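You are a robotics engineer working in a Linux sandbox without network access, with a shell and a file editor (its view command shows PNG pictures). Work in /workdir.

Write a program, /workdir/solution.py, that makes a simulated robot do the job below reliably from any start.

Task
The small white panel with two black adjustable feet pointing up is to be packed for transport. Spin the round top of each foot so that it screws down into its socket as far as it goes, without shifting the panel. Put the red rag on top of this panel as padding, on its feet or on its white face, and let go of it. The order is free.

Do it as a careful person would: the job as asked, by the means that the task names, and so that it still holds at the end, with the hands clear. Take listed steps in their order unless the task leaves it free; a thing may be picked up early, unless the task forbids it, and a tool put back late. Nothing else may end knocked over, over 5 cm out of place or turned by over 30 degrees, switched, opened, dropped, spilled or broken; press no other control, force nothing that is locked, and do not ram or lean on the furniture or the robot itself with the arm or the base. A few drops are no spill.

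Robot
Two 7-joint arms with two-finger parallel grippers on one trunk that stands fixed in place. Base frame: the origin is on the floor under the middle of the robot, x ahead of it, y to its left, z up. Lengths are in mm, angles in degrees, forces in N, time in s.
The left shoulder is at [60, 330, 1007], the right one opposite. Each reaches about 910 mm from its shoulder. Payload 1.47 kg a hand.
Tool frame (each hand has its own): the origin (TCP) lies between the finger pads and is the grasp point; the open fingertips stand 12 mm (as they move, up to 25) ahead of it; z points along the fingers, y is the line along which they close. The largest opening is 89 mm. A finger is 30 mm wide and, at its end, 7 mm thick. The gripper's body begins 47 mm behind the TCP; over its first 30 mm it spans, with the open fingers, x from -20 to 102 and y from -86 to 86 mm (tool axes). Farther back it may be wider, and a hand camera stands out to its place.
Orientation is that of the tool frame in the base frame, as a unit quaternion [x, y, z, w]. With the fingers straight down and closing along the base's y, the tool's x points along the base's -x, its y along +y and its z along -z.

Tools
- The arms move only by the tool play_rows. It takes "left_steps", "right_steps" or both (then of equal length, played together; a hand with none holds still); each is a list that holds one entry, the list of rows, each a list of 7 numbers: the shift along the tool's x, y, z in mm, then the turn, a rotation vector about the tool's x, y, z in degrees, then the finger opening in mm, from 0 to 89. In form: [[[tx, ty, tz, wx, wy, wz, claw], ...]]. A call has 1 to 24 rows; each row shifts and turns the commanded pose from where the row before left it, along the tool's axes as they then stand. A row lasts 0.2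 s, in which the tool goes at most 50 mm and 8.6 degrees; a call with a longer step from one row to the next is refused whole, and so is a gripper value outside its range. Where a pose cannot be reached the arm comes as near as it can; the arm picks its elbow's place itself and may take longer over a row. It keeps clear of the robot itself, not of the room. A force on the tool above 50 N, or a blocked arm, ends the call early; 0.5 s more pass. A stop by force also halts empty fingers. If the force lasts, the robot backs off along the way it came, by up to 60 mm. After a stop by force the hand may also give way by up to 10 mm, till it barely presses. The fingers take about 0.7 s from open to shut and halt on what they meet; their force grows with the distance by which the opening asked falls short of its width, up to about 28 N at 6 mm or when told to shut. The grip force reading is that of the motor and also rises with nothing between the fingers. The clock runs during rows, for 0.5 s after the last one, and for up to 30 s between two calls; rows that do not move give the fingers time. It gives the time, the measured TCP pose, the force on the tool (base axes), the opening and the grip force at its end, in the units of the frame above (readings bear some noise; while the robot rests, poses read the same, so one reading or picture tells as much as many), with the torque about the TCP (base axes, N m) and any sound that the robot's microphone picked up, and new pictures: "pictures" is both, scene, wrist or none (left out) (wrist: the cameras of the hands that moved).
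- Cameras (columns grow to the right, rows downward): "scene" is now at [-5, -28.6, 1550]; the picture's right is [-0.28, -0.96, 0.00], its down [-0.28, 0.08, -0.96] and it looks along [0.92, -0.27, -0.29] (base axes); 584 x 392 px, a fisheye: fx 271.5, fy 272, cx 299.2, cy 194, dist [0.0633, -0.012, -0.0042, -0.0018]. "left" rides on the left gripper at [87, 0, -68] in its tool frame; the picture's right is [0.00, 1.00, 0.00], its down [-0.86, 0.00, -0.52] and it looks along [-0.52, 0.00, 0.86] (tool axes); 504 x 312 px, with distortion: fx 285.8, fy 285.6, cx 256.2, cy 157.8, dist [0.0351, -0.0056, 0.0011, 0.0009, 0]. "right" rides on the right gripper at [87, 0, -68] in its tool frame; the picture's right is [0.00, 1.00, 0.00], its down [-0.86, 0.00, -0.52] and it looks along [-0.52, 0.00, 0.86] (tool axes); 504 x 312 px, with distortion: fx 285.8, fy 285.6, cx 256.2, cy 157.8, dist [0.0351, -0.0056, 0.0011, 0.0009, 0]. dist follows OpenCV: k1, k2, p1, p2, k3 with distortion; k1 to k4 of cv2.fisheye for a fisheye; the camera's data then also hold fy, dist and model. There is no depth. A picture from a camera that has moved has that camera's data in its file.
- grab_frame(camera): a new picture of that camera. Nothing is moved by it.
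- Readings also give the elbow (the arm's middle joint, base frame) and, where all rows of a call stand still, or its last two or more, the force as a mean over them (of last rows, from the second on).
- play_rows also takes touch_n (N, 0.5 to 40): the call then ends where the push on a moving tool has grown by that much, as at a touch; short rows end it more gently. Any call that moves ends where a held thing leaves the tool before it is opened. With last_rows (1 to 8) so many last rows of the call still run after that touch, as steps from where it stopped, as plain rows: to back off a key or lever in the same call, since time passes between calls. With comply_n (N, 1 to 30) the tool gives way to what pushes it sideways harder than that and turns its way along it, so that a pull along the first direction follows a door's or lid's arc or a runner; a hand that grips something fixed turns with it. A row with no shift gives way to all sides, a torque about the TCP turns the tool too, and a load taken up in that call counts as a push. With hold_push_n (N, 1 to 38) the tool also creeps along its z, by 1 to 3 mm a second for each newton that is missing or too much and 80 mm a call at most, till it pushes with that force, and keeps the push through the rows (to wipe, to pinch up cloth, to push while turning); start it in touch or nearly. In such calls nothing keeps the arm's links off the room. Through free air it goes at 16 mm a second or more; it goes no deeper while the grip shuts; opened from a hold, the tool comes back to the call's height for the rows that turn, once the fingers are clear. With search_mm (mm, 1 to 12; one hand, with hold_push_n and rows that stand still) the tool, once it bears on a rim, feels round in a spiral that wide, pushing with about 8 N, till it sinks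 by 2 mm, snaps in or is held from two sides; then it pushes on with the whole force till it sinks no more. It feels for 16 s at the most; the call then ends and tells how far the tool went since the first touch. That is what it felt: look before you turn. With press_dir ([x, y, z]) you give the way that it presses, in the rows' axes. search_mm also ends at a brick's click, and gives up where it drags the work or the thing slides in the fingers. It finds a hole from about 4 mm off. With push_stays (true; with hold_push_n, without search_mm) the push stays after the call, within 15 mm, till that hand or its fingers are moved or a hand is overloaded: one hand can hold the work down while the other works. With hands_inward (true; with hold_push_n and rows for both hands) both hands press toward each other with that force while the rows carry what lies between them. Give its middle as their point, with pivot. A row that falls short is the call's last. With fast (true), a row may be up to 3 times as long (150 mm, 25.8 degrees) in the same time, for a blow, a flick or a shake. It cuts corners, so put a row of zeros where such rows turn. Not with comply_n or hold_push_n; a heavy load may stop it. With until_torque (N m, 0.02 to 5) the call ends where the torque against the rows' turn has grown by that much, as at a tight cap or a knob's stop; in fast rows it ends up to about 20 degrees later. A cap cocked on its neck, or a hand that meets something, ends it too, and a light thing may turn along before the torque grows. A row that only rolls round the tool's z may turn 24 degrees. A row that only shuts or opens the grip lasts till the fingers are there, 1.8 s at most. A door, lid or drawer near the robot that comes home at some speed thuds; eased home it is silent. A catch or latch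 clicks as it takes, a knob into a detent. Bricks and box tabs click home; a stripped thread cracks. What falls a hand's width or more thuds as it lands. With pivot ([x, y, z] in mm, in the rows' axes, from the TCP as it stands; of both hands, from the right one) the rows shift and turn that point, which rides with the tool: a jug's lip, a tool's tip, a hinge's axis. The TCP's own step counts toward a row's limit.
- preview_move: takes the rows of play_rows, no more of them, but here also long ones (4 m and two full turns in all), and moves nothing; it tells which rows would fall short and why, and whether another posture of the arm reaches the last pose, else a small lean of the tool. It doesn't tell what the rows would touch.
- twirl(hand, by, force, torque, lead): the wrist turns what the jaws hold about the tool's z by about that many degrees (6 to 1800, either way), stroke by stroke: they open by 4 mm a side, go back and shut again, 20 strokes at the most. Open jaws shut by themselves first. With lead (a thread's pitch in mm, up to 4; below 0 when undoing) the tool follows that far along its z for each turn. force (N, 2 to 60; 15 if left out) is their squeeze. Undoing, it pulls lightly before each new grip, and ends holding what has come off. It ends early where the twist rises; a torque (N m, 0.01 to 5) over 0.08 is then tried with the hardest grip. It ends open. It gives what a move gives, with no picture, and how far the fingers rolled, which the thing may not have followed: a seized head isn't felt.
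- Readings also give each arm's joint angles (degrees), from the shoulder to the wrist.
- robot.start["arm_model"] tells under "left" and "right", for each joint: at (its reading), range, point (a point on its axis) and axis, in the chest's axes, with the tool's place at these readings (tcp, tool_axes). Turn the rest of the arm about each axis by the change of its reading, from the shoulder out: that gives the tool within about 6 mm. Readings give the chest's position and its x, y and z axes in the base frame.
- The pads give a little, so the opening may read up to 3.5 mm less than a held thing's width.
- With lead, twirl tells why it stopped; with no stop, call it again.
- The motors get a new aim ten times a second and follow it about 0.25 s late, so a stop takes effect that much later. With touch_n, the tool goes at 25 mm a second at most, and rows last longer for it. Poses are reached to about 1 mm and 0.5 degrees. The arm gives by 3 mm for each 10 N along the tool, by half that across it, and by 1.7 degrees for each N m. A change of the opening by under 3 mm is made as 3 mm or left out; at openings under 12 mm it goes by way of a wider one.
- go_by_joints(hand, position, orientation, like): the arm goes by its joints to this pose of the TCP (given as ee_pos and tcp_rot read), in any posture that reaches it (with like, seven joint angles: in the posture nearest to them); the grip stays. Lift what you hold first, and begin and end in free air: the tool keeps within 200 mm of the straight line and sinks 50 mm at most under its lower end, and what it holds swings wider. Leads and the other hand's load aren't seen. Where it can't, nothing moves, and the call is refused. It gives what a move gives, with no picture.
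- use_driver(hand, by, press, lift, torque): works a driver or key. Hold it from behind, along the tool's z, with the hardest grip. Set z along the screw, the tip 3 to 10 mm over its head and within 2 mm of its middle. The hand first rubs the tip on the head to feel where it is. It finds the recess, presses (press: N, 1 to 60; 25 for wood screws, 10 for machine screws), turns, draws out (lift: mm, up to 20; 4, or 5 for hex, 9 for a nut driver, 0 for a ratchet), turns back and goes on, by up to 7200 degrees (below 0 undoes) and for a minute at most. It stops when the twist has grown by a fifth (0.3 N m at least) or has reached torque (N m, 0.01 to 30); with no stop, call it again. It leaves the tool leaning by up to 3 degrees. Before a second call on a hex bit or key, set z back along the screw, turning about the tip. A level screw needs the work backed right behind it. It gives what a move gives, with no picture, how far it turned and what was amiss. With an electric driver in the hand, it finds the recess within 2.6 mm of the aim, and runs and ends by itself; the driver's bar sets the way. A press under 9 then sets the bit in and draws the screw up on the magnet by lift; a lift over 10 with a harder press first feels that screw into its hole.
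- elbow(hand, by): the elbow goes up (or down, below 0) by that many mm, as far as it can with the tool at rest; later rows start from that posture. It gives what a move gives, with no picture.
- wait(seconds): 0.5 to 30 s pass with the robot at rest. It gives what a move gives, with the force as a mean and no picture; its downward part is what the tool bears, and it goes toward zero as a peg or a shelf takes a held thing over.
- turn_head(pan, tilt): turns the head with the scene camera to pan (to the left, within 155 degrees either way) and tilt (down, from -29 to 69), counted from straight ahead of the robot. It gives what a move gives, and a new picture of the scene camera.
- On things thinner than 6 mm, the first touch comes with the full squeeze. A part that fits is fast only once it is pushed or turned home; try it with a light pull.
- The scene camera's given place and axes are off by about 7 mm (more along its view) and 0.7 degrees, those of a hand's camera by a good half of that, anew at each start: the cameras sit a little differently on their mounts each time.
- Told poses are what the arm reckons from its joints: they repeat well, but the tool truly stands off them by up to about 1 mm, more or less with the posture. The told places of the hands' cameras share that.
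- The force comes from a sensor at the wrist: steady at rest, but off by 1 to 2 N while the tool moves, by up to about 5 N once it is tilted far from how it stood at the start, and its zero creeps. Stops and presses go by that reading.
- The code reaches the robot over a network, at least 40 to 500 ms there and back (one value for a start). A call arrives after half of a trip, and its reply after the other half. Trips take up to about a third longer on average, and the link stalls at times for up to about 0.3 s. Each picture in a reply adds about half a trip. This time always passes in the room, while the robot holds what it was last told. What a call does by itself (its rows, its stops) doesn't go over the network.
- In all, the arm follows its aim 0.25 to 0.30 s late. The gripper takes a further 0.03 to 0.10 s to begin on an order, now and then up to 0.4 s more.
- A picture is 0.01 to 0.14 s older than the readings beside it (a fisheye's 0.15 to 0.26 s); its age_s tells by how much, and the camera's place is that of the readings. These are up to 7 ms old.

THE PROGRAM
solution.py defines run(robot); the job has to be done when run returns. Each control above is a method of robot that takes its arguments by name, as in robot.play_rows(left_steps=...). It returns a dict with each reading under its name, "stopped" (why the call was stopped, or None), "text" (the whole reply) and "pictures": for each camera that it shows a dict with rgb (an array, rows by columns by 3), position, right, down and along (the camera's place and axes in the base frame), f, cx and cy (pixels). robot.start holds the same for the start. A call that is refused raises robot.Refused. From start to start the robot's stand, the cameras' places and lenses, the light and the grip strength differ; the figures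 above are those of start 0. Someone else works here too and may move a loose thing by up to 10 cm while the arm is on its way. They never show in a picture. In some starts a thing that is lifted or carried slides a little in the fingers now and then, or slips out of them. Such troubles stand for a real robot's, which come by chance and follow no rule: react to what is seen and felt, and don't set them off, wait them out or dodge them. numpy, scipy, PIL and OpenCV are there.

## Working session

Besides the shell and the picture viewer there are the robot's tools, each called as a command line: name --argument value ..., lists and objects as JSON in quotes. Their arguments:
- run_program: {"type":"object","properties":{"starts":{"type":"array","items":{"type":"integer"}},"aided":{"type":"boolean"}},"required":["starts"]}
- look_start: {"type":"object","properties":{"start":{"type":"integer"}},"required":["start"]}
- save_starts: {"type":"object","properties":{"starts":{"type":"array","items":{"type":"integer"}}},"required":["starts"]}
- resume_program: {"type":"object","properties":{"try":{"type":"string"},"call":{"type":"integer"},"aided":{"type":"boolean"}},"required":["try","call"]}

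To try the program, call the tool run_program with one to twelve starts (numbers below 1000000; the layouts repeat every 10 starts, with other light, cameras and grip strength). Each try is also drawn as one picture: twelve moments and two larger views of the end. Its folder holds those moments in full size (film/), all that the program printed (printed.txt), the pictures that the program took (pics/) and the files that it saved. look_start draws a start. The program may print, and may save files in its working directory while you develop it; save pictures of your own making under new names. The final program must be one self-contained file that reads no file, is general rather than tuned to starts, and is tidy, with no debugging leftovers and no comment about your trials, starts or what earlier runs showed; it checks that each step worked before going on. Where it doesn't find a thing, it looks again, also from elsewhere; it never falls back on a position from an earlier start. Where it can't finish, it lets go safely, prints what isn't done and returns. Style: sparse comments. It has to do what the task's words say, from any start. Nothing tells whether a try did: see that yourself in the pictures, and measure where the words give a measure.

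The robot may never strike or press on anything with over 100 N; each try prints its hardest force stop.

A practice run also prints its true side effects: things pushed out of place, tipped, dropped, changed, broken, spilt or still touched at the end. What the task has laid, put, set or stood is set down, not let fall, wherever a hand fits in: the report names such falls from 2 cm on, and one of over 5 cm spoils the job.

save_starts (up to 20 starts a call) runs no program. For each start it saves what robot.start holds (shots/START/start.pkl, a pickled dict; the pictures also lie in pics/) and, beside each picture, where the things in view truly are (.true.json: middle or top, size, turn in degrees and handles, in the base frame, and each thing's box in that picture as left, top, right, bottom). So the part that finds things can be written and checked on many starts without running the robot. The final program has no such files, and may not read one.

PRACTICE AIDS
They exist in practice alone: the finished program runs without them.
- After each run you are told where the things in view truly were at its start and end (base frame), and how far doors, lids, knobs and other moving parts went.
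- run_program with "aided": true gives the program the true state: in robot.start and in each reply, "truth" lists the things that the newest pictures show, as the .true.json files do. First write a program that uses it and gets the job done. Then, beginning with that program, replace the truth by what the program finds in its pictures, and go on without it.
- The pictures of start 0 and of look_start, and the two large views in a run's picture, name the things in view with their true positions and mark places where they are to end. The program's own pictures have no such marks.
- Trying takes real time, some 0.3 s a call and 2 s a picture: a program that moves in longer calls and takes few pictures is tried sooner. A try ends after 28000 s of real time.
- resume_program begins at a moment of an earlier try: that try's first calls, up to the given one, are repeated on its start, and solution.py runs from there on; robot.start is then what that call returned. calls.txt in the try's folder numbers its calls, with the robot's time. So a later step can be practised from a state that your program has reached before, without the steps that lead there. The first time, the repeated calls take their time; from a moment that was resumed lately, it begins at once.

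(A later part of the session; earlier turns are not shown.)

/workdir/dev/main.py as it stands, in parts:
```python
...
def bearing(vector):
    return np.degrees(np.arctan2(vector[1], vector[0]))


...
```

```bash
cd /workdir; wc -l dev/main.py; cat dev/main.py
```

```text
605 dev/main.py
"""Screw down both adjustable feet of the white panel, then lay the red rag between them.

Lengths are in mm, angles in degrees. A foot's place is the middle of its top face.
"""
import cv2
import numpy as np
from scipy.spatial.transform import Rotation

PANEL_SIZE = np.array([300.0, 200.0])
FOOT_SPACING = 170.0
FOOT_HEIGHT = 100.0
TOP_RADIUS = 26.5
TOP_THICKNESS = 17.0
SOCKET_RADIUS = 17.5
FLANGE_RADIUS = 36.0

OPEN, SHUT, RELEASE = 89.0, 0.0, 35.0
LOOK_BACK = 40.0
TURN_PER_ROW = 0.7
STOP_TORQUE = 0.1
YIELD_PER_NEWTON = 0.2
MOST_TURN = 1080.0
CARRY_HEIGHT = 100.0
RELEASE_HEIGHT = 42.0
MARGIN = 12.0
ATTEMPTS = 4
# Ways to look over the work: turn to the left, head tilt, height of the hands.
OUTLOOKS = [(0, 35, 1250), (0, 45, 1320), (25, 35, 1280), (-25, 35, 1280)]

UP = np.array([0.0, 0.0, 1.0])


class Failed(Exception):
    """A step did not work out."""


def length(vectors):
    return np.linalg.norm(vectors, axis=-1)


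def bearing(vector):
    return np.degrees(np.arctan2(vector[1], vector[0]))


def attitude(yaw, pitch):
    """Tool axes as columns: fingers pitched down and closing level, camera on top."""
    yaw, pitch = np.radians([yaw, pitch])
    z = np.array([np.cos(pitch) * np.cos(yaw), np.cos(pitch) * np.sin(yaw), -np.sin(pitch)])
    y = np.array([np.sin(yaw), -np.cos(yaw), 0.0])
    return np.column_stack([np.cross(y, z), y, z])


def level_grid(centre, half, cell):
    steps = np.arange(-half, half + cell / 2, cell)
    x, y = np.meshgrid(steps, steps, indexing="ij")
    return np.stack([x, y, 0 * x], axis=-1) + centre


# ---------------------------------------------------------------- seeing

def sample(view, image, points):
    """The image's values at a 2-D array of base-frame points, and which of them are in view."""
    axes = np.array([view["right"], view["down"], view["along"]])
    x, y, z = np.moveaxis((points - view["position"]) @ axes.T, -1, 0)
    ahead = z > 0.4 * np.hypot(x, y) + 1
    x, y = x / np.where(ahead, z, np.inf), y / np.where(ahead, z, np.inf)
    r, k = np.hypot(x, y) + 1e-9, view["dist"]
    if view["model"] == "fisheye":
        gain = np.arctan(r) * np.polyval([*k[::-1], 1], np.arctan(r) ** 2) / r
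    else:
        gain = np.polyval([k[4], k[1], k[0], 1], r ** 2)
    u = (x * gain * view["f"] + view["cx"]).astype(np.float32)
    v = (y * gain * view["fy"] + view["cy"]).astype(np.float32)
    seen = ahead & (u >= 0) & (u <= image.shape[1] - 1) & (v >= 0) & (v <= image.shape[0] - 1)
    return cv2.remap(image, u, v, cv2.INTER_LINEAR, borderMode=cv2.BORDER_REPLICATE), seen


def balanced(view):
    """The picture with its whites brought to 1."""
    rgb = cv2.GaussianBlur(view["rgb"].astype(np.float32), (0, 0), 0.7)
    grey = rgb.min(axis=2)
    low, high = np.percentile(grey, [70, 95])
    return rgb / np.median(rgb[(grey >= low) & (grey <= high)], axis=0)


def blackness(view):
    return np.clip((0.6 - balanced(view).max(axis=2)) / 0.25, 0, 1)


def redness(view):
    red, green, blue = np.moveaxis(balanced(view), -1, 0)
    strong = red - np.maximum(green, blue) > 0.03 + 0.15 * red
    return (strong & (green - blue < 0.3 * (red - blue))).astype(np.float32)


def spot_score(layer, radius, cell):
    """How much each place looks like the middle of a dark spot on a light ground."""
    r = length(level_grid(0, cell * np.ceil((radius + 16) / cell), cell))
    core, ring = r < radius - 3, (r > radius + 4) & (r < radius + 16)
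    return cv2.filter2D(layer, -1, (core / core.sum() - ring / ring.sum()).astype(np.float32))


def find_feet(views, centre, half, heights):
    """The two feet, roughly, where the views agree on top, socket and flange; or None."""
    cell = 5.0
    grid = level_grid(centre * (1 - UP), half, cell)
    parts = [(TOP_THICKNESS / 2, TOP_RADIUS), (0.6 * FOOT_HEIGHT, SOCKET_RADIUS), (FOOT_HEIGHT, FLANGE_RADIUS)]
    score = np.zeros((len(heights), *grid.shape[:2]))
    for view in views:
        black = blackness(view)
        for level, height in enumerate(heights):
            for below, radius in parts:
                layer, seen = sample(view, black, grid + (height - below) * UP)
                score[level] += spot_score(layer, radius, cell) * seen / len(parts) / len(views)
    feet = []
    for _ in range(2):
        level, i, j = np.unravel_index(score.argmax(), score.shape)
        if score[level, i, j] < 0.36:
            return None
        feet.append(grid[i, j] + heights[level] * UP)
        score[:, abs(length(grid - grid[i, j]) - FOOT_SPACING) > 25] = 0
        score[abs(heights - heights[level]) > 25] = 0
    return np.array(feet)


def find_top(view, guess, reach):
    """A foot's place and the bearing of its white tick, from a close view; or None."""
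    cell = 1.5
    grid = level_grid(guess, reach + 45, cell)
    layer, seen = sample(view, blackness(view), grid)
    score = spot_score(layer, TOP_RADIUS, cell) * seen * (length(grid - guess) <= reach)
    if score.max() < 0.5:
        return None
    centre = grid[np.unravel_index(score.argmax(), score.shape)]

    grey, eye = balanced(view).mean(axis=2), np.array(view["position"])
    offsets = np.arange(-180, 180, 2)
    angles = bearing(-np.array(view["down"])) + offsets
    spokes = np.column_stack([np.cos(np.radians(angles)), np.sin(np.radians(angles)), 0 * angles])
    circle = spokes + UP
    radii = np.linspace(0.7, 1.3, 61) * TOP_RADIUS
    far_side = abs(offsets) <= 112  # the near side of the rim blends into the flange
    for _ in range(3):
        shade, seen = sample(view, grey, centre + spokes[:, None] * radii[:, None])
        rise = shade[:, 4:] - shade[:, :-4]
        near_peak = abs(np.arange(rise.shape[1]) - rise.argmax(axis=1)[:, None]) < 8
        weight = np.maximum(rise - 0.4 * rise.max(axis=1, keepdims=True), 1e-9) * near_peak
        rim = weight @ radii[2:-2] / weight.sum(axis=1)
        usable = far_side & seen.all(axis=1) & (shade[:, :8].max(axis=1) < 0.5) & (rise.max(axis=1) > 0.04)
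        good = usable
        for tolerance in (3.0, 1.5, 1.0):
            if good.sum() < 0.55 * far_side.sum():
                return None
            fit = np.linalg.lstsq(circle[good], rim[good], rcond=None)[0]
            good = usable & (abs(circle @ fit - rim) < tolerance)
        centre = eye + (centre + fit * (1 - UP) - eye) * TOP_RADIUS / fit[2]

    inner = np.linspace(0.6, 0.85, 6) * TOP_RADIUS
    ring = sample(view, grey, centre + spokes[:, None] * inner[:, None])[0].mean(axis=1)
    contrast = ring - np.maximum(np.roll(ring, 8), np.roll(ring, -8))
    return (centre, angles[contrast.argmax()]) if contrast.max() > 0.08 else None


def find_rag(views, centre, half):
    """Points of the largest red patch at the height of centre, seen twice if views allow; or None."""
    cell = 4.0
    grid = level_grid(centre, half, cell)
    votes = sum(np.multiply(*sample(view, redness(view), grid)) > 0.5 for view in views)
    mask = (votes >= min(2, len(views))).astype(np.uint8)
    mask = cv2.morphologyEx(mask, cv2.MORPH_CLOSE, np.ones((5, 5), np.uint8))
    mask = cv2.morphologyEx(mask, cv2.MORPH_OPEN, np.ones((3, 3), np.uint8))
    count, labels, stats, _ = cv2.connectedComponentsWithStats(mask)
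    areas = stats[1:, cv2.CC_STAT_AREA] * cell ** 2
    if count < 2 or areas.max() < 2500:
        return None
    return grid[labels == 1 + areas.argmax()]


# ---------------------------------------------------------------- moving

class Arm:
    def __init__(self, robot, side):
        self.robot, self.side, self.reply = robot, side, robot.start
        self.sign = 1 if side == "left" else -1
        model = robot.start["arm_model"][side]
        joints = np.array(model["point"])
        self.shoulder = robot.start["chest position"] + joints[1] @ robot.start["chest axes"]
        self.span = length(joints[3] - joints[1]) + length(joints[5] - joints[3])
        self.wrist = model["tool_axes"] @ (joints[5] - model["tcp"])

    def read(self, name):
        return np.array(self.reply[f"{self.side}_{name}"])

    def pose(self):
        return self.read("ee_pos"), Rotation.from_quat(self.read("tcp_rot")).as_matrix()

    def picture(self):
        return self.robot.grab_frame(camera=self.side)["pictures"][self.side]

    def reaches(self, points, axes, stretch):
        """Whether the shoulder and wrist stay within that share of the arm's span."""
        x, y, z = ((self.shoulder - np.atleast_2d(points)) @ axes).T
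        needed = np.hypot(z - self.wrist[2], np.hypot(x, y) - length(self.wrist[:2]))
        return needed.max() <= stretch * self.span

    def play(self, rows, **options):
        """Plays the rows; False if they were stopped."""
        for first in range(0, len(rows), 24):
            steps = {f"{self.side}_steps": [np.array(rows[first:first + 24], float).tolist()]}
            self.reply = self.robot.play_rows(**steps, **options)
            if self.reply["stopped"]:
                return False
        return True

    def grip(self, opening):
        self.play([[0] * 6 + [opening]])

    def glide(self, position, axes, opening, step=30.0, turn=6.0, rest=0, **options):
        """A straight move, then so many rows at rest; False if it was stopped."""
        start, frame = self.pose()
        spin = Rotation.from_matrix(frame.T @ axes).as_rotvec()
        count = int(np.ceil(max(1, length(position - start) / step, np.degrees(length(spin)) / turn)))
        rows = []
        for i in range(count):
            shift = (position - start) @ frame @ Rotation.from_rotvec(spin * i / count).as_matrix()
            rows.append([*shift / count, *np.degrees(spin) / count, opening])
        return self.play(rows + [[0] * 6 + [opening]] * rest, **options)

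    def move(self, position, axes, opening, **options):
        """A straight move that has to arrive."""
        if not self.glide(position, axes, opening, **options):
            raise Failed(f"the {self.side} hand was stopped on its way")
        if length(self.pose()[0] - position) > 8:
            raise Failed(f"the {self.side} hand fell short")

    def swing(self, position, axes):
        """A move through free air into a posture with the elbow up."""
        if length(self.pose()[0] - position) < 5:
            return self.move(position, axes, OPEN)
        posture = [float(-self.sign * bearing(position - self.shoulder)), 0, 0, 110, 0, 20, 0]
        try:
            self.reply = self.robot.go_by_joints(
                hand=self.side, position=position.tolist(),
                orientation=Rotation.from_matrix(axes).as_quat().tolist(), like=posture)
        except self.robot.Refused:
            pass
        if length(self.pose()[0] - position) > 5 or self.read("gripper_width") < OPEN - 5:
            self.move(position, axes, OPEN)

    def withdraw(self, opening):
        """Lets go and backs the hand away."""
        if self.read("gripper_width") < opening - 3:
            self.grip(opening)
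        position, axes = self.pose()
        self.glide(position + way_out(axes), axes, opening, step=15)


def way_out(axes):
    return 70 * UP - 70 * axes[:, 2]


def clearance(points, axes, opening, feet):
    """The least gap between the feet and the hand, with the TCP at any of the points."""
    depths = np.array([TOP_THICKNESS / 2, 0.45 * FOOT_HEIGHT, 0.75 * FOOT_HEIGHT])
    radii = np.array([TOP_RADIUS + 2, SOCKET_RADIUS, SOCKET_RADIUS])
    balls = feet[:, None] - depths[:, None] * UP
    local = (balls - np.reshape(points, (-1, 1, 1, 3))) @ axes
    fingers, knuckles = opening / 2 + 12, 51 + 0.39 * opening
    boxes = [([-16, -fingers, -20], [16, fingers, 25]),
             ([-18, -knuckles, -95], [18, knuckles, -30]),
             ([-42, -53, -300], [42, 53, -47]),
             ([0, -25, -130], [102, 25, -47])]
    return min((length(local - np.clip(local, low, high)) - radii).min() for low, high in boxes)


# ---------------------------------------------------------------- the feet

class Turner:
    """Turns one foot clockwise, stroke by stroke, by swinging the hand round the foot's axis."""

    def __init__(self, arm, top):
        self.arm, self.top = arm, top
        self.camera_error = np.zeros(3)
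        self.middle_yaw = bearing(top - arm.shoulder)
        for self.pitch, self.half in [(50, 30), (46, 30), (42, 30), (42, 25), (38, 25), (38, 20),
                                      (34, 20), (30, 20), (30, 12), (25, 8)]:
            if arm.reaches(self.pivot(), self.axes(self.half), 0.965):
                return
        raise Failed("a foot is out of reach")

    def pivot(self):
        return self.top - TOP_THICKNESS / 2 * UP

    def axes(self, offset):
        return attitude(self.middle_yaw + offset, self.pitch)

    def measure(self, reach):
        """Updates the foot's place from the hand's camera, and gives the bearing of its tick."""
        error = self.arm.pose()[1] @ self.camera_error
        found = find_top(self.arm.picture(), self.top + error, reach)
        if found is None or abs(found[0][2] - self.top[2]) > reach:
            raise Failed("a foot is not where it was seen")
        self.top = found[0] - error
        return found[1]

    def look(self, offset):
        axes = self.axes(offset)
        self.arm.move(self.pivot() - LOOK_BACK * axes[:, 2], axes, OPEN, step=15, turn=5, rest=2)
        return self.measure(20)

    def approach(self):
        """Comes up to the foot; seen from both ends of the stroke, it shows the camera's own error."""
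        axes = self.axes(0)
        self.arm.swing(self.pivot() - 140 * axes[:, 2], axes)
        self.measure(45)
        equations, sightings = [np.hstack([np.zeros((3, 3)), 0.05 * np.eye(3)])], [np.zeros(3)]
        for offset in (0, -self.half, self.half):
            tick = self.look(offset)
            equations.append(np.hstack([np.eye(3), self.arm.pose()[1]]))
            sightings.append(self.top)
        equations, sightings = np.vstack(equations), np.concatenate(sightings)
        solution = np.linalg.lstsq(equations, sightings, rcond=None)[0]
        if abs(equations @ solution - sightings).max() > 2.5:
            raise Failed("a foot moved while it was measured")
        self.top, self.camera_error = solution[:3], solution[3:]
        return tick

    def take_hold(self):
        """Grips the top by its rim, and gives the force that the free hand read."""
        arm, axes = self.arm, self.axes(self.half)
        arm.move(self.pivot(), axes, OPEN, step=10, rest=1)
        for _ in range(3):
            arm.move(self.pivot(), axes, 2 * TOP_RADIUS + 16, rest=3)
            if length((arm.pose()[0] - self.pivot())[:2]) < 0.6:
                break
        unloaded = arm.read("contact_force")
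        arm.play([[0] * 6 + [SHUT]] * 6)
        if abs(arm.read("gripper_width") - 2 * TOP_RADIUS) > 4:
            raise Failed("the fingers did not close on a foot's top")
        return unloaded

    def twist(self, angle, per_row, torque, unloaded):
        """Turns on, giving way to any push and following the top down; True if the torque rose."""
        position, axes = self.arm.pose()
        push = self.arm.read("contact_force") - unloaded - 1.5 * UP
        goal = position + np.clip(YIELD_PER_NEWTON * push, -1.2, 1.2)
        turned = attitude(bearing(axes[:, 2]) - angle, self.pitch)
        if self.arm.glide(goal, turned, SHUT, turn=per_row, rest=3, until_torque=torque):
            return False
        if "torque" not in self.arm.reply["stopped"]:
            raise Failed("the hand was stopped while turning a foot")
        return True

    def stroke(self):
        """One slow stroke; True if it ended on the foot's stop, felt twice running."""
        unloaded = self.take_hold()
        for _ in range(10):
            ahead = bearing(self.arm.pose()[1][:, 2]) - (self.middle_yaw - self.half)
            if ahead < 2:
                return False
            piece = ahead / np.ceil(ahead / (20 * TURN_PER_ROW))
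            if self.twist(piece, TURN_PER_ROW, STOP_TORQUE, unloaded):
                if self.twist(3, TURN_PER_ROW / 3, 1.5 * STOP_TORQUE, unloaded):
                    return True
        raise Failed("a foot drags")

    def screw_down(self):
        try:
            tick, total = self.approach(), 0.0
            while total < MOST_TURN:
                seated = self.stroke()
                self.arm.grip(OPEN)
                before, tick = tick, self.look(self.half)
                turned = (before - tick + 180) % 360 - 180
                total += turned
                if seated:
                    print(f"A foot is down at its stop after {total:.0f} degrees.")
                    return
                if turned < self.half:
                    raise Failed("a foot's top did not turn with the hand")
            raise Failed("a foot came to no stop")
        finally:
            if length(self.arm.pose()[0] - self.top) < 100:
                self.arm.withdraw(OPEN)


# ---------------------------------------------------------------- the rag

def attitudes(arm, point, pitches):
    toward = bearing(point - arm.shoulder)
    return [attitude(toward + turn, pitch) for turn in (0, -10, 10, -20, 20, -30, 30, -40, 40) for pitch in pitches]


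def lookout(point, axes):
    """Where the TCP stands for its camera to face the point."""
    return point + 45 * axes[:, 0] - 170 * axes[:, 2]


def plan_picking(arm, spot, feet):
    """Tool axes and opening with which the hand reaches the spot, clear of the feet."""
    for opening in (OPEN, 60.0):
        for axes in attitudes(arm, spot, (58, 52, 46, 40, 34)):
            path = np.vstack([np.linspace(lookout(spot, axes), spot + 50 * UP, 8),
                              np.linspace(spot, spot + CARRY_HEIGHT * UP, 8)])
            if arm.reaches(path, axes, 0.98) and clearance(path, axes, opening, feet) > MARGIN:
                return axes, opening
    return None


def face_middle(feet):
    return feet.mean(axis=0) - FOOT_HEIGHT * UP


def plan_placing(arm, feet):
    """The release pose nearest the panel's middle that keeps the hand clear of the feet."""
    middle = face_middle(feet) + RELEASE_HEIGHT * UP
    for point in sorted(level_grid(middle, 56, 7).reshape(-1, 3), key=lambda p: length(p - middle)):
        for axes in attitudes(arm, point, (48, 42, 36)):
            path = np.vstack([np.linspace(point, point + (CARRY_HEIGHT - RELEASE_HEIGHT) * UP, 5),
                              np.linspace(point, point + way_out(axes), 8)])
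            if arm.reaches(path, axes, 0.975) and clearance(path, axes, RELEASE, feet) > MARGIN:
                return point, axes
    return None


def share_on_panel(points, feet):
    angle = np.radians(bearing(feet[1] - feet[0]))
    frame = np.array([[np.cos(angle), -np.sin(angle)], [np.sin(angle), np.cos(angle)]])
    return (abs((points - face_middle(feet))[:, :2] @ frame) <= PANEL_SIZE / 2).all(axis=1).mean()


def holds_rag(arm):
    """Cloth keeps the fingers apart, or shows right at their tips."""
    if arm.read("gripper_width") > 2:
        return True
    position, axes = arm.pose()
    view = arm.picture()
    return sample(view, redness(view), level_grid(position + 35 * axes[:, 2], 12, 2))[0].mean() > 0.3


def pinch_rag(arm, spot, feet):
    """Looks at the rag from above, feels down to what it lies on and gathers it in the fingers."""
    for attempt in range(4):
        plan = plan_picking(arm, spot, feet)
        if plan is None:
            raise Failed("the rag is out of reach")
        axes, opening = plan
        if attempt == 0:
            arm.swing(lookout(spot, axes), axes)
        else:
            arm.move(lookout(spot, axes), axes, OPEN)
        patch = find_rag([arm.picture()], spot, 220)
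        if patch is None:
            raise Failed("the rag is not where it was seen")
        before, spot = spot, patch.mean(axis=0)
        if length(spot - before) < 15:
            break
    else:
        raise Failed("the rag keeps moving")
    arm.move(spot + 50 * UP, axes, opening, step=25)
    patch = find_rag([arm.picture()], spot, 150)
    if patch is None or (length(patch - spot) < 35).sum() < 60:
        raise Failed("the rag is not under the hand")
    if arm.glide(spot - 70 * UP, axes, opening, step=5, touch_n=4):
        raise Failed("nothing was felt under the rag")
    # The fingertips advance as they shut, so the hand backs off meanwhile.
    closing = [[0, 0, -back, 0, 0, 0, share * opening] for back, share in ((4, 0.8), (4, 0.5), (3, 0.2))]
    arm.play(closing + [[0] * 6 + [SHUT]] * 4)
    if not holds_rag(arm):
        raise Failed("the fingers caught no cloth")


def carry_rag(arm, point, axes, feet):
    """Carries the rag low, rising over the feet only if they are in the way."""
    start, frame = arm.pose()
    for height in (CARRY_HEIGHT, CARRY_HEIGHT + 30, CARRY_HEIGHT + 60):
        level = (face_middle(feet)[2] + height) * UP
        path = np.linspace(start * (1 - UP) + level, point * (1 - UP) + level, 12)
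        if min(clearance(path, axes, 10, feet), clearance(path[:8], frame, 10, feet)) > MARGIN:
            break
    if height > CARRY_HEIGHT:
        arm.move(path[0], frame, SHUT, step=15)
    arm.glide(path[-1], axes, SHUT, step=18, turn=4)
    if not holds_rag(arm):
        raise Failed("the rag slipped out on the way")
    arm.move(point + (CARRY_HEIGHT - RELEASE_HEIGHT) * UP, axes, SHUT, step=15)


# ---------------------------------------------------------------- the job

class Job:
    def __init__(self, robot):
        self.robot = robot
        self.arms = [Arm(robot, "right"), Arm(robot, "left")]
        self.feet = None

    def nearest_first(self, point):
        return sorted(self.arms, key=lambda arm: length(point - arm.shoulder))

    def park(self, arm, turn=0, height=OUTLOOKS[0][2]):
        arm.swing(np.array([480.0, 300.0 * arm.sign, height]), attitude(turn - 27 * arm.sign, 21))

    def outlooks(self):
        """Pictures of all three cameras with the hands clear, from one outlook after another."""
        for turn, tilt, height in OUTLOOKS:
            for arm in self.arms:
                self.park(arm, turn, height)
            scene = self.robot.turn_head(pan=turn, tilt=tilt)["pictures"]["scene"]
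            yield [scene] + [arm.picture() for arm in self.arms]

    def ordered(self, feet):
        """The feet in the order that they had before; at first, the nearer one leads."""
        along = feet.mean(axis=0) * (1 - UP) if self.feet is None else self.feet[1] - self.feet[0]
        return feet[np.argsort(feet @ along)]

    def locate_feet(self):
        for views in self.outlooks():
            feet = find_feet(views, np.array([700.0, 0.0, 0.0]), 450, np.arange(820.0, 1200.0, 8.0))
            if feet is not None:
                self.feet = self.ordered(feet)
                return
        raise Failed("the panel's feet were not found")

    def follow_panel(self, views):
        """Keeps the feet's close-up places unless the panel is seen to have been moved."""
        middle = self.feet.mean(axis=0)
        feet = find_feet(views, middle, 250, middle[2] + np.arange(-8.0, 9.0, 4.0))
        if feet is not None and length((self.ordered(feet) - self.feet)[:, :2]).min() > 25:
            self.feet = self.ordered(feet)

    def locate_rag(self):
        for views in self.outlooks():
            self.follow_panel(views)
            patch = find_rag(views, face_middle(self.feet) + 12 * UP, 500)
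            if patch is not None:
                return patch
        raise Failed("the rag was not found")

    def screw_down(self, index, attempt):
        if self.feet is None or attempt > 0:
            self.locate_feet()
        turner = Turner(self.nearest_first(self.feet.mean(axis=0))[0], self.feet[index])
        turner.screw_down()
        self.feet[index] = turner.top

    def move_rag(self, spot):
        arms = [arm for arm in self.nearest_first(spot)
                if plan_picking(arm, spot, self.feet) and plan_placing(arm, self.feet)]
        if not arms:
            raise Failed("no hand reaches both the rag and the panel")
        arm = arms[0]
        watcher = self.arms[1 - self.arms.index(arm)]
        try:
            pinch_rag(arm, spot, self.feet)
            position, axes = arm.pose()
            position[2] = face_middle(self.feet)[2] + CARRY_HEIGHT
            arm.glide(position, axes, SHUT, step=15)
            if not holds_rag(arm):
                raise Failed("the rag slipped out as it was lifted")
            self.follow_panel([watcher.picture()])
            plan = plan_placing(arm, self.feet)
            if plan is None:
                raise Failed("the panel is out of reach")
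            carry_rag(arm, *plan, self.feet)
            arm.glide(*plan, SHUT, step=5, touch_n=3)
        except Failed:
            if arm.read("gripper_width") < RELEASE and holds_rag(arm):
                position, axes = arm.pose()
                arm.glide(position - 120 * UP, axes, SHUT, step=5, touch_n=3)
            raise
        finally:
            if arm.pose()[0][2] < self.feet[:, 2].max() + 50:
                arm.withdraw(max(RELEASE, min(OPEN, float(arm.read("gripper_width")))))

    def lay_rag(self, attempt):
        patch = self.locate_rag()
        if share_on_panel(patch, self.feet) < 0.9:
            self.move_rag(patch.mean(axis=0) - 12 * UP)
            if share_on_panel(self.locate_rag(), self.feet) < 0.9:
                raise Failed("the rag does not lie well on the panel")
        print("The rag lies on the panel.")

    def persist(self, step):
        """Tries a step a few times; gives why it failed, or None."""
        for attempt in range(ATTEMPTS):
            try:
                return step(attempt)
            except (Failed, self.robot.Refused) as trouble:
                reason = str(trouble)
                print(f"Attempt {attempt + 1}: {reason}.")
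        return reason


def run(robot):
    job = Job(robot)
    undone = {
        "screwing down the nearer foot": job.persist(lambda attempt: job.screw_down(0, attempt)),
        "screwing down the farther foot": job.persist(lambda attempt: job.screw_down(1, attempt)),
        "laying the rag on the panel": "the panel was not found" if job.feet is None else job.persist(job.lay_rag),
    }
    if any(undone.values()):
        undone["drawing the hands clear"] = job.persist(lambda attempt: next(job.outlooks()) and None)
    for step, reason in undone.items():
        if reason:
            print(f"Not done: {step} ({reason}).")
```

```bash
cd /workdir; ls dev runs; cat dev/head2.py | head -60; cat solution.py | head -40; tail -30 runs/006_start17/printed.txt 2>/dev/null | cut -c1-200; cat shots/1/pics/000_scene.true.json | head -c 1800
```

```text
dev:
cam.py
head.py
head2.py
kin.py
main.py
mont.py
t1.py
t2.py
vision.py

runs:
002_start1
003_start1
004_start1
005_start1
005_start3
006_start0
006_start12
006_start17
006_start4
006_start5
006_start8
import numpy as np
from scipy.spatial.transform import Rotation as Rot

def aim(yaw,pitch):
    y,p=np.radians([yaw,pitch])
    z=np.array([np.cos(p)*np.cos(y),np.cos(p)*np.sin(y),-np.sin(p)])
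    yy=np.array([np.sin(y),-np.cos(y),0])
    return np.column_stack([np.cross(yy,z),yy,z])

class B:
    def __init__(s,robot):
        s.r=robot; s.now=robot.start
    def pose(s,h):
        return np.array(s.now[h+'_ee_pos']),Rot.from_quat(s.now[h+'_tcp_rot']).as_matrix()
    def move(s,h,P,A,claw=89,step=35,turn=7,**kw):
        p,a=s.pose(h)
        rv=Rot.from_matrix(a.T@A).as_rotvec()
        n=max(1,int(np.ceil(max(np.linalg.norm(P-p)/step,np.degrees(np.linalg.norm(rv))/turn))))
        rows=[]
        for i in range(n):
            ai=a@Rot.from_rotvec(rv*i/n).as_matrix()
            rows.append([*map(float,ai.T@(P-p)/n),*map(float,np.degrees(rv)/n),claw])
        for i in range(0,n,24):
            s.now=s.r.play_rows(**{h+'_steps':[rows[i:i+24]]},**kw)
        p,a=s.pose(h)
        print(h,np.round(P),'err',np.round(p-P,1),np.round(np.degrees(Rot.from_matrix(a@A.T).as_rotvec()),1),s.now[h+'_joint angles'],s.now[h+'_elbow'],s.now['stopped'])
    def joints(s,h,P,A,like):
        s.now=s.r.go_by_joints(hand=h,position=[float(v) for v in P],orientation=[float(v) for v in Rot.from_matrix(A).as_quat()],like=like)
        print(h,s.now[h+'_joint angles'])


def yaw_of(a): return np.degrees(np.arctan2(a[1,2],a[0,2]))
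def state(b,tag,h='right'):
    r=b.now;p,a=b.pose(h)
    print(tag,r['time'],np.round(p,1),'yaw %.1f'%yaw_of(a),'F',r[h+'_contact_force'],'T',r[h+'_wrist_torque'],'w',r[h+'_gripper_width'],r[h+'_gripper_force'],np.round(r[h+'_joint angles']),r['stopped'])
def rows(b,R,h='right',**kw):
    b.now=b.r.play_rows(**{h+'_steps':[[[float(v) for v in r] for r in R]]},**kw)
import numpy as np
from scipy.spatial.transform import Rotation as Rot

def aim(yaw,pitch):
    y,p=np.radians([yaw,pitch])
    z=np.array([np.cos(p)*np.cos(y),np.cos(p)*np.sin(y),-np.sin(p)])
    yy=np.array([np.sin(y),-np.cos(y),0])
    return np.column_stack([np.cross(yy,z),yy,z])

class B:
    def __init__(s,robot):
        s.r=robot; s.now=robot.start
    def pose(s,h):
        return np.array(s.now[h+'_ee_pos']),Rot.from_quat(s.now[h+'_tcp_rot']).as_matrix()
    def move(s,h,P,A,claw=89,step=35,turn=7,**kw):
        p,a=s.pose(h)
        rv=Rot.from_matrix(a.T@A).as_rotvec()
        n=max(1,int(np.ceil(max(np.linalg.norm(P-p)/step,np.degrees(np.linalg.norm(rv))/turn))))
        rows=[]
        for i in range(n):
            ai=a@Rot.from_rotvec(rv*i/n).as_matrix()
            rows.append([*map(float,ai.T@(P-p)/n),*map(float,np.degrees(rv)/n),claw])
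        for i in range(0,n,24):
            s.now=s.r.play_rows(**{h+'_steps':[rows[i:i+24]]},**kw)
        p,a=s.pose(h)
        print(h,np.round(P),'err',np.round(p-P,1),np.round(np.degrees(Rot.from_matrix(a@A.T).as_rotvec()),1),s.now[h+'_joint angles'],s.now[h+'_elbow'],s.now['stopped'])
    def joints(s,h,P,A,like):
        s.now=s.r.go_by_joints(hand=h,position=[float(v) for v in P],orientation=[float(v) for v in Rot.from_matrix(A).as_quat()],like=like)
        print(h,s.now[h+'_joint angles'])


def yaw_of(a): return np.degrees(np.arctan2(a[1,2],a[0,2]))
def state(b,tag,h='right'):
    r=b.now;p,a=b.pose(h)
    print(tag,r['time'],np.round(p,1),'yaw %.1f'%yaw_of(a),'F',r[h+'_contact_force'],'T',r[h+'_wrist_torque'],'w',r[h+'_gripper_width'],r[h+'_gripper_force'],np.round(r[h+'_joint angles']),r['stopped'])
def rows(b,R,h='right',**kw):
    b.now=b.r.play_rows(**{h+'_steps':[[[float(v) for v in r] for r in R]]},**kw)
import pickle
def run(robot):
    b=B(robot);data=[]
right [32.6, -53.2, -25.8, 143.1, 0.6, 20.7, -22.6]
left [32.3, -52.9, -25.5, 143.0, 0.4, 20.7, -21.9]
right [21.7, -4.7, -0.7, 111.3, -1.3, 33.5, 1.9]
right [ 670.  -86. 1071.] err [ 0.2 -0.6  0.9] [-0.3 -0.3 -0.1] [26.5, 12.7, 1.0, 97.6, -36.7, 41.9, 59.2] [163.0, -277.0, 1281.0] None
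free 15.5 [ 669.4  -85.  1070.7] yaw -10.3 F [-0.2, 0.6, 0.9] T [-0.06, 0.06, -0.05] w 88.7 0.0 [ 27.  13.   1.  98. -37.  42.  59.] None
right [ 678. -110. 1071.] err [ 0.7 -0.6  0.7] [ 0.2 -0.1  0.3] [-4.4, 13.1, 20.9, 98.8, 28.8, 38.6, -53.4] [175.1, -320.1, 1281.1] None
free 19.6 [ 679.1 -109.8 1071.2] yaw 50.2 F [0.5, -0.4, 0.4] T [0.02, 0.08, 0.08] w 88.7 0.1 [ -4.  13.  21.  99.  29.  38. -53.] None
right [ 654. -139. 1117.] err [ 0.1  0.1 -0.4] [0.2 0.1 0.1] [-7.4, 5.9, 19.8, 99.9, 31.1, 45.9, -54.5] [141.0, -323.0, 1292.8] None
right [ 767. -120. 1123.] err [ 0.4 -0.7 -0.2] [-0.1  0.2 -0.1] [13.1, 19.9, 3.8, 90.9, -2.0, 17.4, 0.8] [204.9, -293.0, 1265.1] None
right [ 834.  -88. 1068.] err [-0.6 -0.4  0.5] [-0.1 -0.2  0.1] [32.4, 40.9, -19.8, 67.6, -17.2, 25.8, 38.1] [263.1, -221.9, 1196.1] None
free 27.4 [ 832.9  -87.7 1067.9] yaw -3.0 F [0.3, 0.6, 0.4] T [-0.06, 0.07, -0.07] w 88.7 0.0 [ 32.  41. -20.  67. -17.  26.  38.] None
right [ 840. -109. 1068.] err [-0.2  0.8  1.6] [0.4 0.2 0.2] [-7.2, 44.1, 32.6, 66.5, 2.4, 26.5, -31.0] [297.1, -331.0, 1187.0] None
free 30.8 [ 840.3 -109.7 1067.6] yaw 37.2 F [0.1, -0.6, 0.2] T [0.05, 0.03, 0.07] w 88.7 0.0 [ -7.  44.  32.  67.   2.  26. -31.] None
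{"time_s": 0.0, "things": [{"name": "left adjustable foot", "centre": [695.0, -90.0, 1040.0], "handles": [[695.0, -90.0, 1043.0]], "moves": "turns", "axis": [0.0, 0.0, 1.0], "pivot": [695.0, -90.0, 1040.0], "now": 180.0, "shut_open": [0.0, 720.0], "box": [245, 222, 262, 237]}, {"name": "right adjustable foot", "centre": [865.0, -90.0, 1043.0], "handles": [[865.0, -90.0, 1046.0]], "moves": "turns", "axis": [0.0, 0.0, 1.0], "pivot": [865.0, -90.0, 1043.0], "now": 270.0, "shut_open": [0.0, 720.0], "box": [239, 198, 254, 210]}, {"name": "red rag", "centre": [804.0, 151.0, 943.0], "corners": [[882.0, 92.0, 926.0], [832.0, 219.0, 944.0], [711.0, 174.0, 927.0], [770.0, 68.0, 944.0]], "top_z": 981.0, "own_corners": [[809.0, 176.0, 926.0], [841.0, 113.0, 928.0], [882.0, 92.0, 926.0], [711.0, 174.0, 927.0]], "lies_open": 0.3, "box": [172, 235, 212, 270]}, {"name": "upturned base panel", "centre": [780.0, -90.0, 963.0], "size": [300.0, 200.0, 75.0], "yaw": 0.0, "tilt": 0, "foot_top_z": [925.0, 1000.0], "box": [223, 212, 291, 278]}]}
```

```bash
cd /workdir; cat > dev/wrap.py <<'EOF'


# ---- development wrapper
_run = run
class _Proxy:
    def __init__(s, robot):
        s._r = robot; s.start = robot.start; s.Refused = robot.Refused
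        s._f = open("log.txt", "w"); s._n = 0
    def __getattr__(s, name):
        import traceback
        fn = getattr(s._r, name)
        def call(**kw):
            stack = ">".join(f.name for f in traceback.extract_stack()[:-1] if f.name not in ("<module>", "run", "persist", "<lambda>", "play", "glide", "main", "<listcomp>"))[-60:]
            try:
                r = fn(**kw)
            except Exception as e:
                s._f.write(f"   {stack} {name} REFUSED {e}\n"); s._f.flush(); raise
            s._n += 1
            h = kw.get("hand") or kw.get("camera") or ("left" if "left_steps" in kw else "right")
            line = f"{s._n} t{r.get('time')} {stack} {name}"
            if h in ("left", "right") and h + "_ee_pos" in r:
                a = Rotation.from_quat(r[h + "_tcp_rot"]).as_matrix()
                line += f" {h[0]} {r[h+'_ee_pos']} y{bearing(a[:,2]):.1f} p{-np.degrees(np.arcsin(a[2,2])):.1f} F{r[h+'_contact_force']} T{r[h+'_wrist_torque']} w{r[h+'_gripper_width']} J{np.round(r[h+'_joint angles']).astype(int).tolist()}"
            if r.get("stopped"): line += " STOP " + r["stopped"][:70]
            for t in r.get("truth") or []:
                line += f"\n        {t['name']} {t['centre']} {t.get('now','')} {t.get('yaw','')}"
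            s._f.write(line + "\n"); s._f.flush()
            return r
        return call
def run(robot):
    _run(_Proxy(robot))
EOF
cat dev/main.py dev/wrap.py > solution.py
```

```text
(no output)
```

run_program --starts '[1]' --aided true

```text
start 1: the program ran to its end; ended at 427 s after 166 calls; force stops 0; side effects: none; picture: runs/007_start1/film.png
truly, at the start (base frame, mm): left adjustable foot middle [695.0, -90.0, 1040.0], turned to 180.0 degrees (shut 0.0, open 720.0); right adjustable foot middle [865.0, -90.0, 1043.0], turned to 270.0 degrees (shut 0.0, open 720.0); red rag middle [804.0, 151.0, 943.0], its own corners [[809.0, 176.0, 926.0], [841.0, 113.0, 928.0], [882.0, 92.0, 926.0], [711.0, 174.0, 927.0]], 30% lying open; upturned base panel middle [780.0, -90.0, 963.0], turned 0.0 degrees
truly, at the end (base frame, mm): left adjustable foot middle [697.0, -87.0, 1036.0], turned to -0.0 degrees (shut 0.0, open 720.0); right adjustable foot middle [867.0, -90.0, 1036.0], turned to 0.0 degrees (shut 0.0, open 720.0); red rag middle [805.0, -63.0, 963.0], its own corners [[852.0, -12.0, 944.0], [820.0, -119.0, 956.0], [850.0, -119.0, 951.0], [759.0, 30.0, 941.0]], 25% lying open; upturned base panel middle [782.0, -88.0, 963.0], turned -1.0 degrees; left leg thread middle [697.0, -87.0, 998.0], slid to -0.0 (shut 0.0, open 20.0)
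truly, parts that move: left adjustable foot turns from 0 (shut) to 720 (open) degrees: 180 at the start, 0 to 180.1 on the way, -0 at the end; right adjustable foot turns from 0 (shut) to 720 (open) degrees: 270 at the start, 0 to 270 on the way, 0 at the end; left leg thread slides from 0 (shut) to 20 (open) mm: 5 at the start, -0 to 5 on the way, -0 at the end; right leg thread slides from 0 (shut) to 20 (open) mm: 7.5 at the start, 0 to 7.5 on the way, 0 at the end; end sliding window slides from 0 (shut) to 780 (open) mm: 0 at the start, 0 to 0 on the way, 0 at the end
A foot is down at its stop after 180 degrees.
A foot is down at its stop after 274 degrees.
The rag lies on the panel.
```

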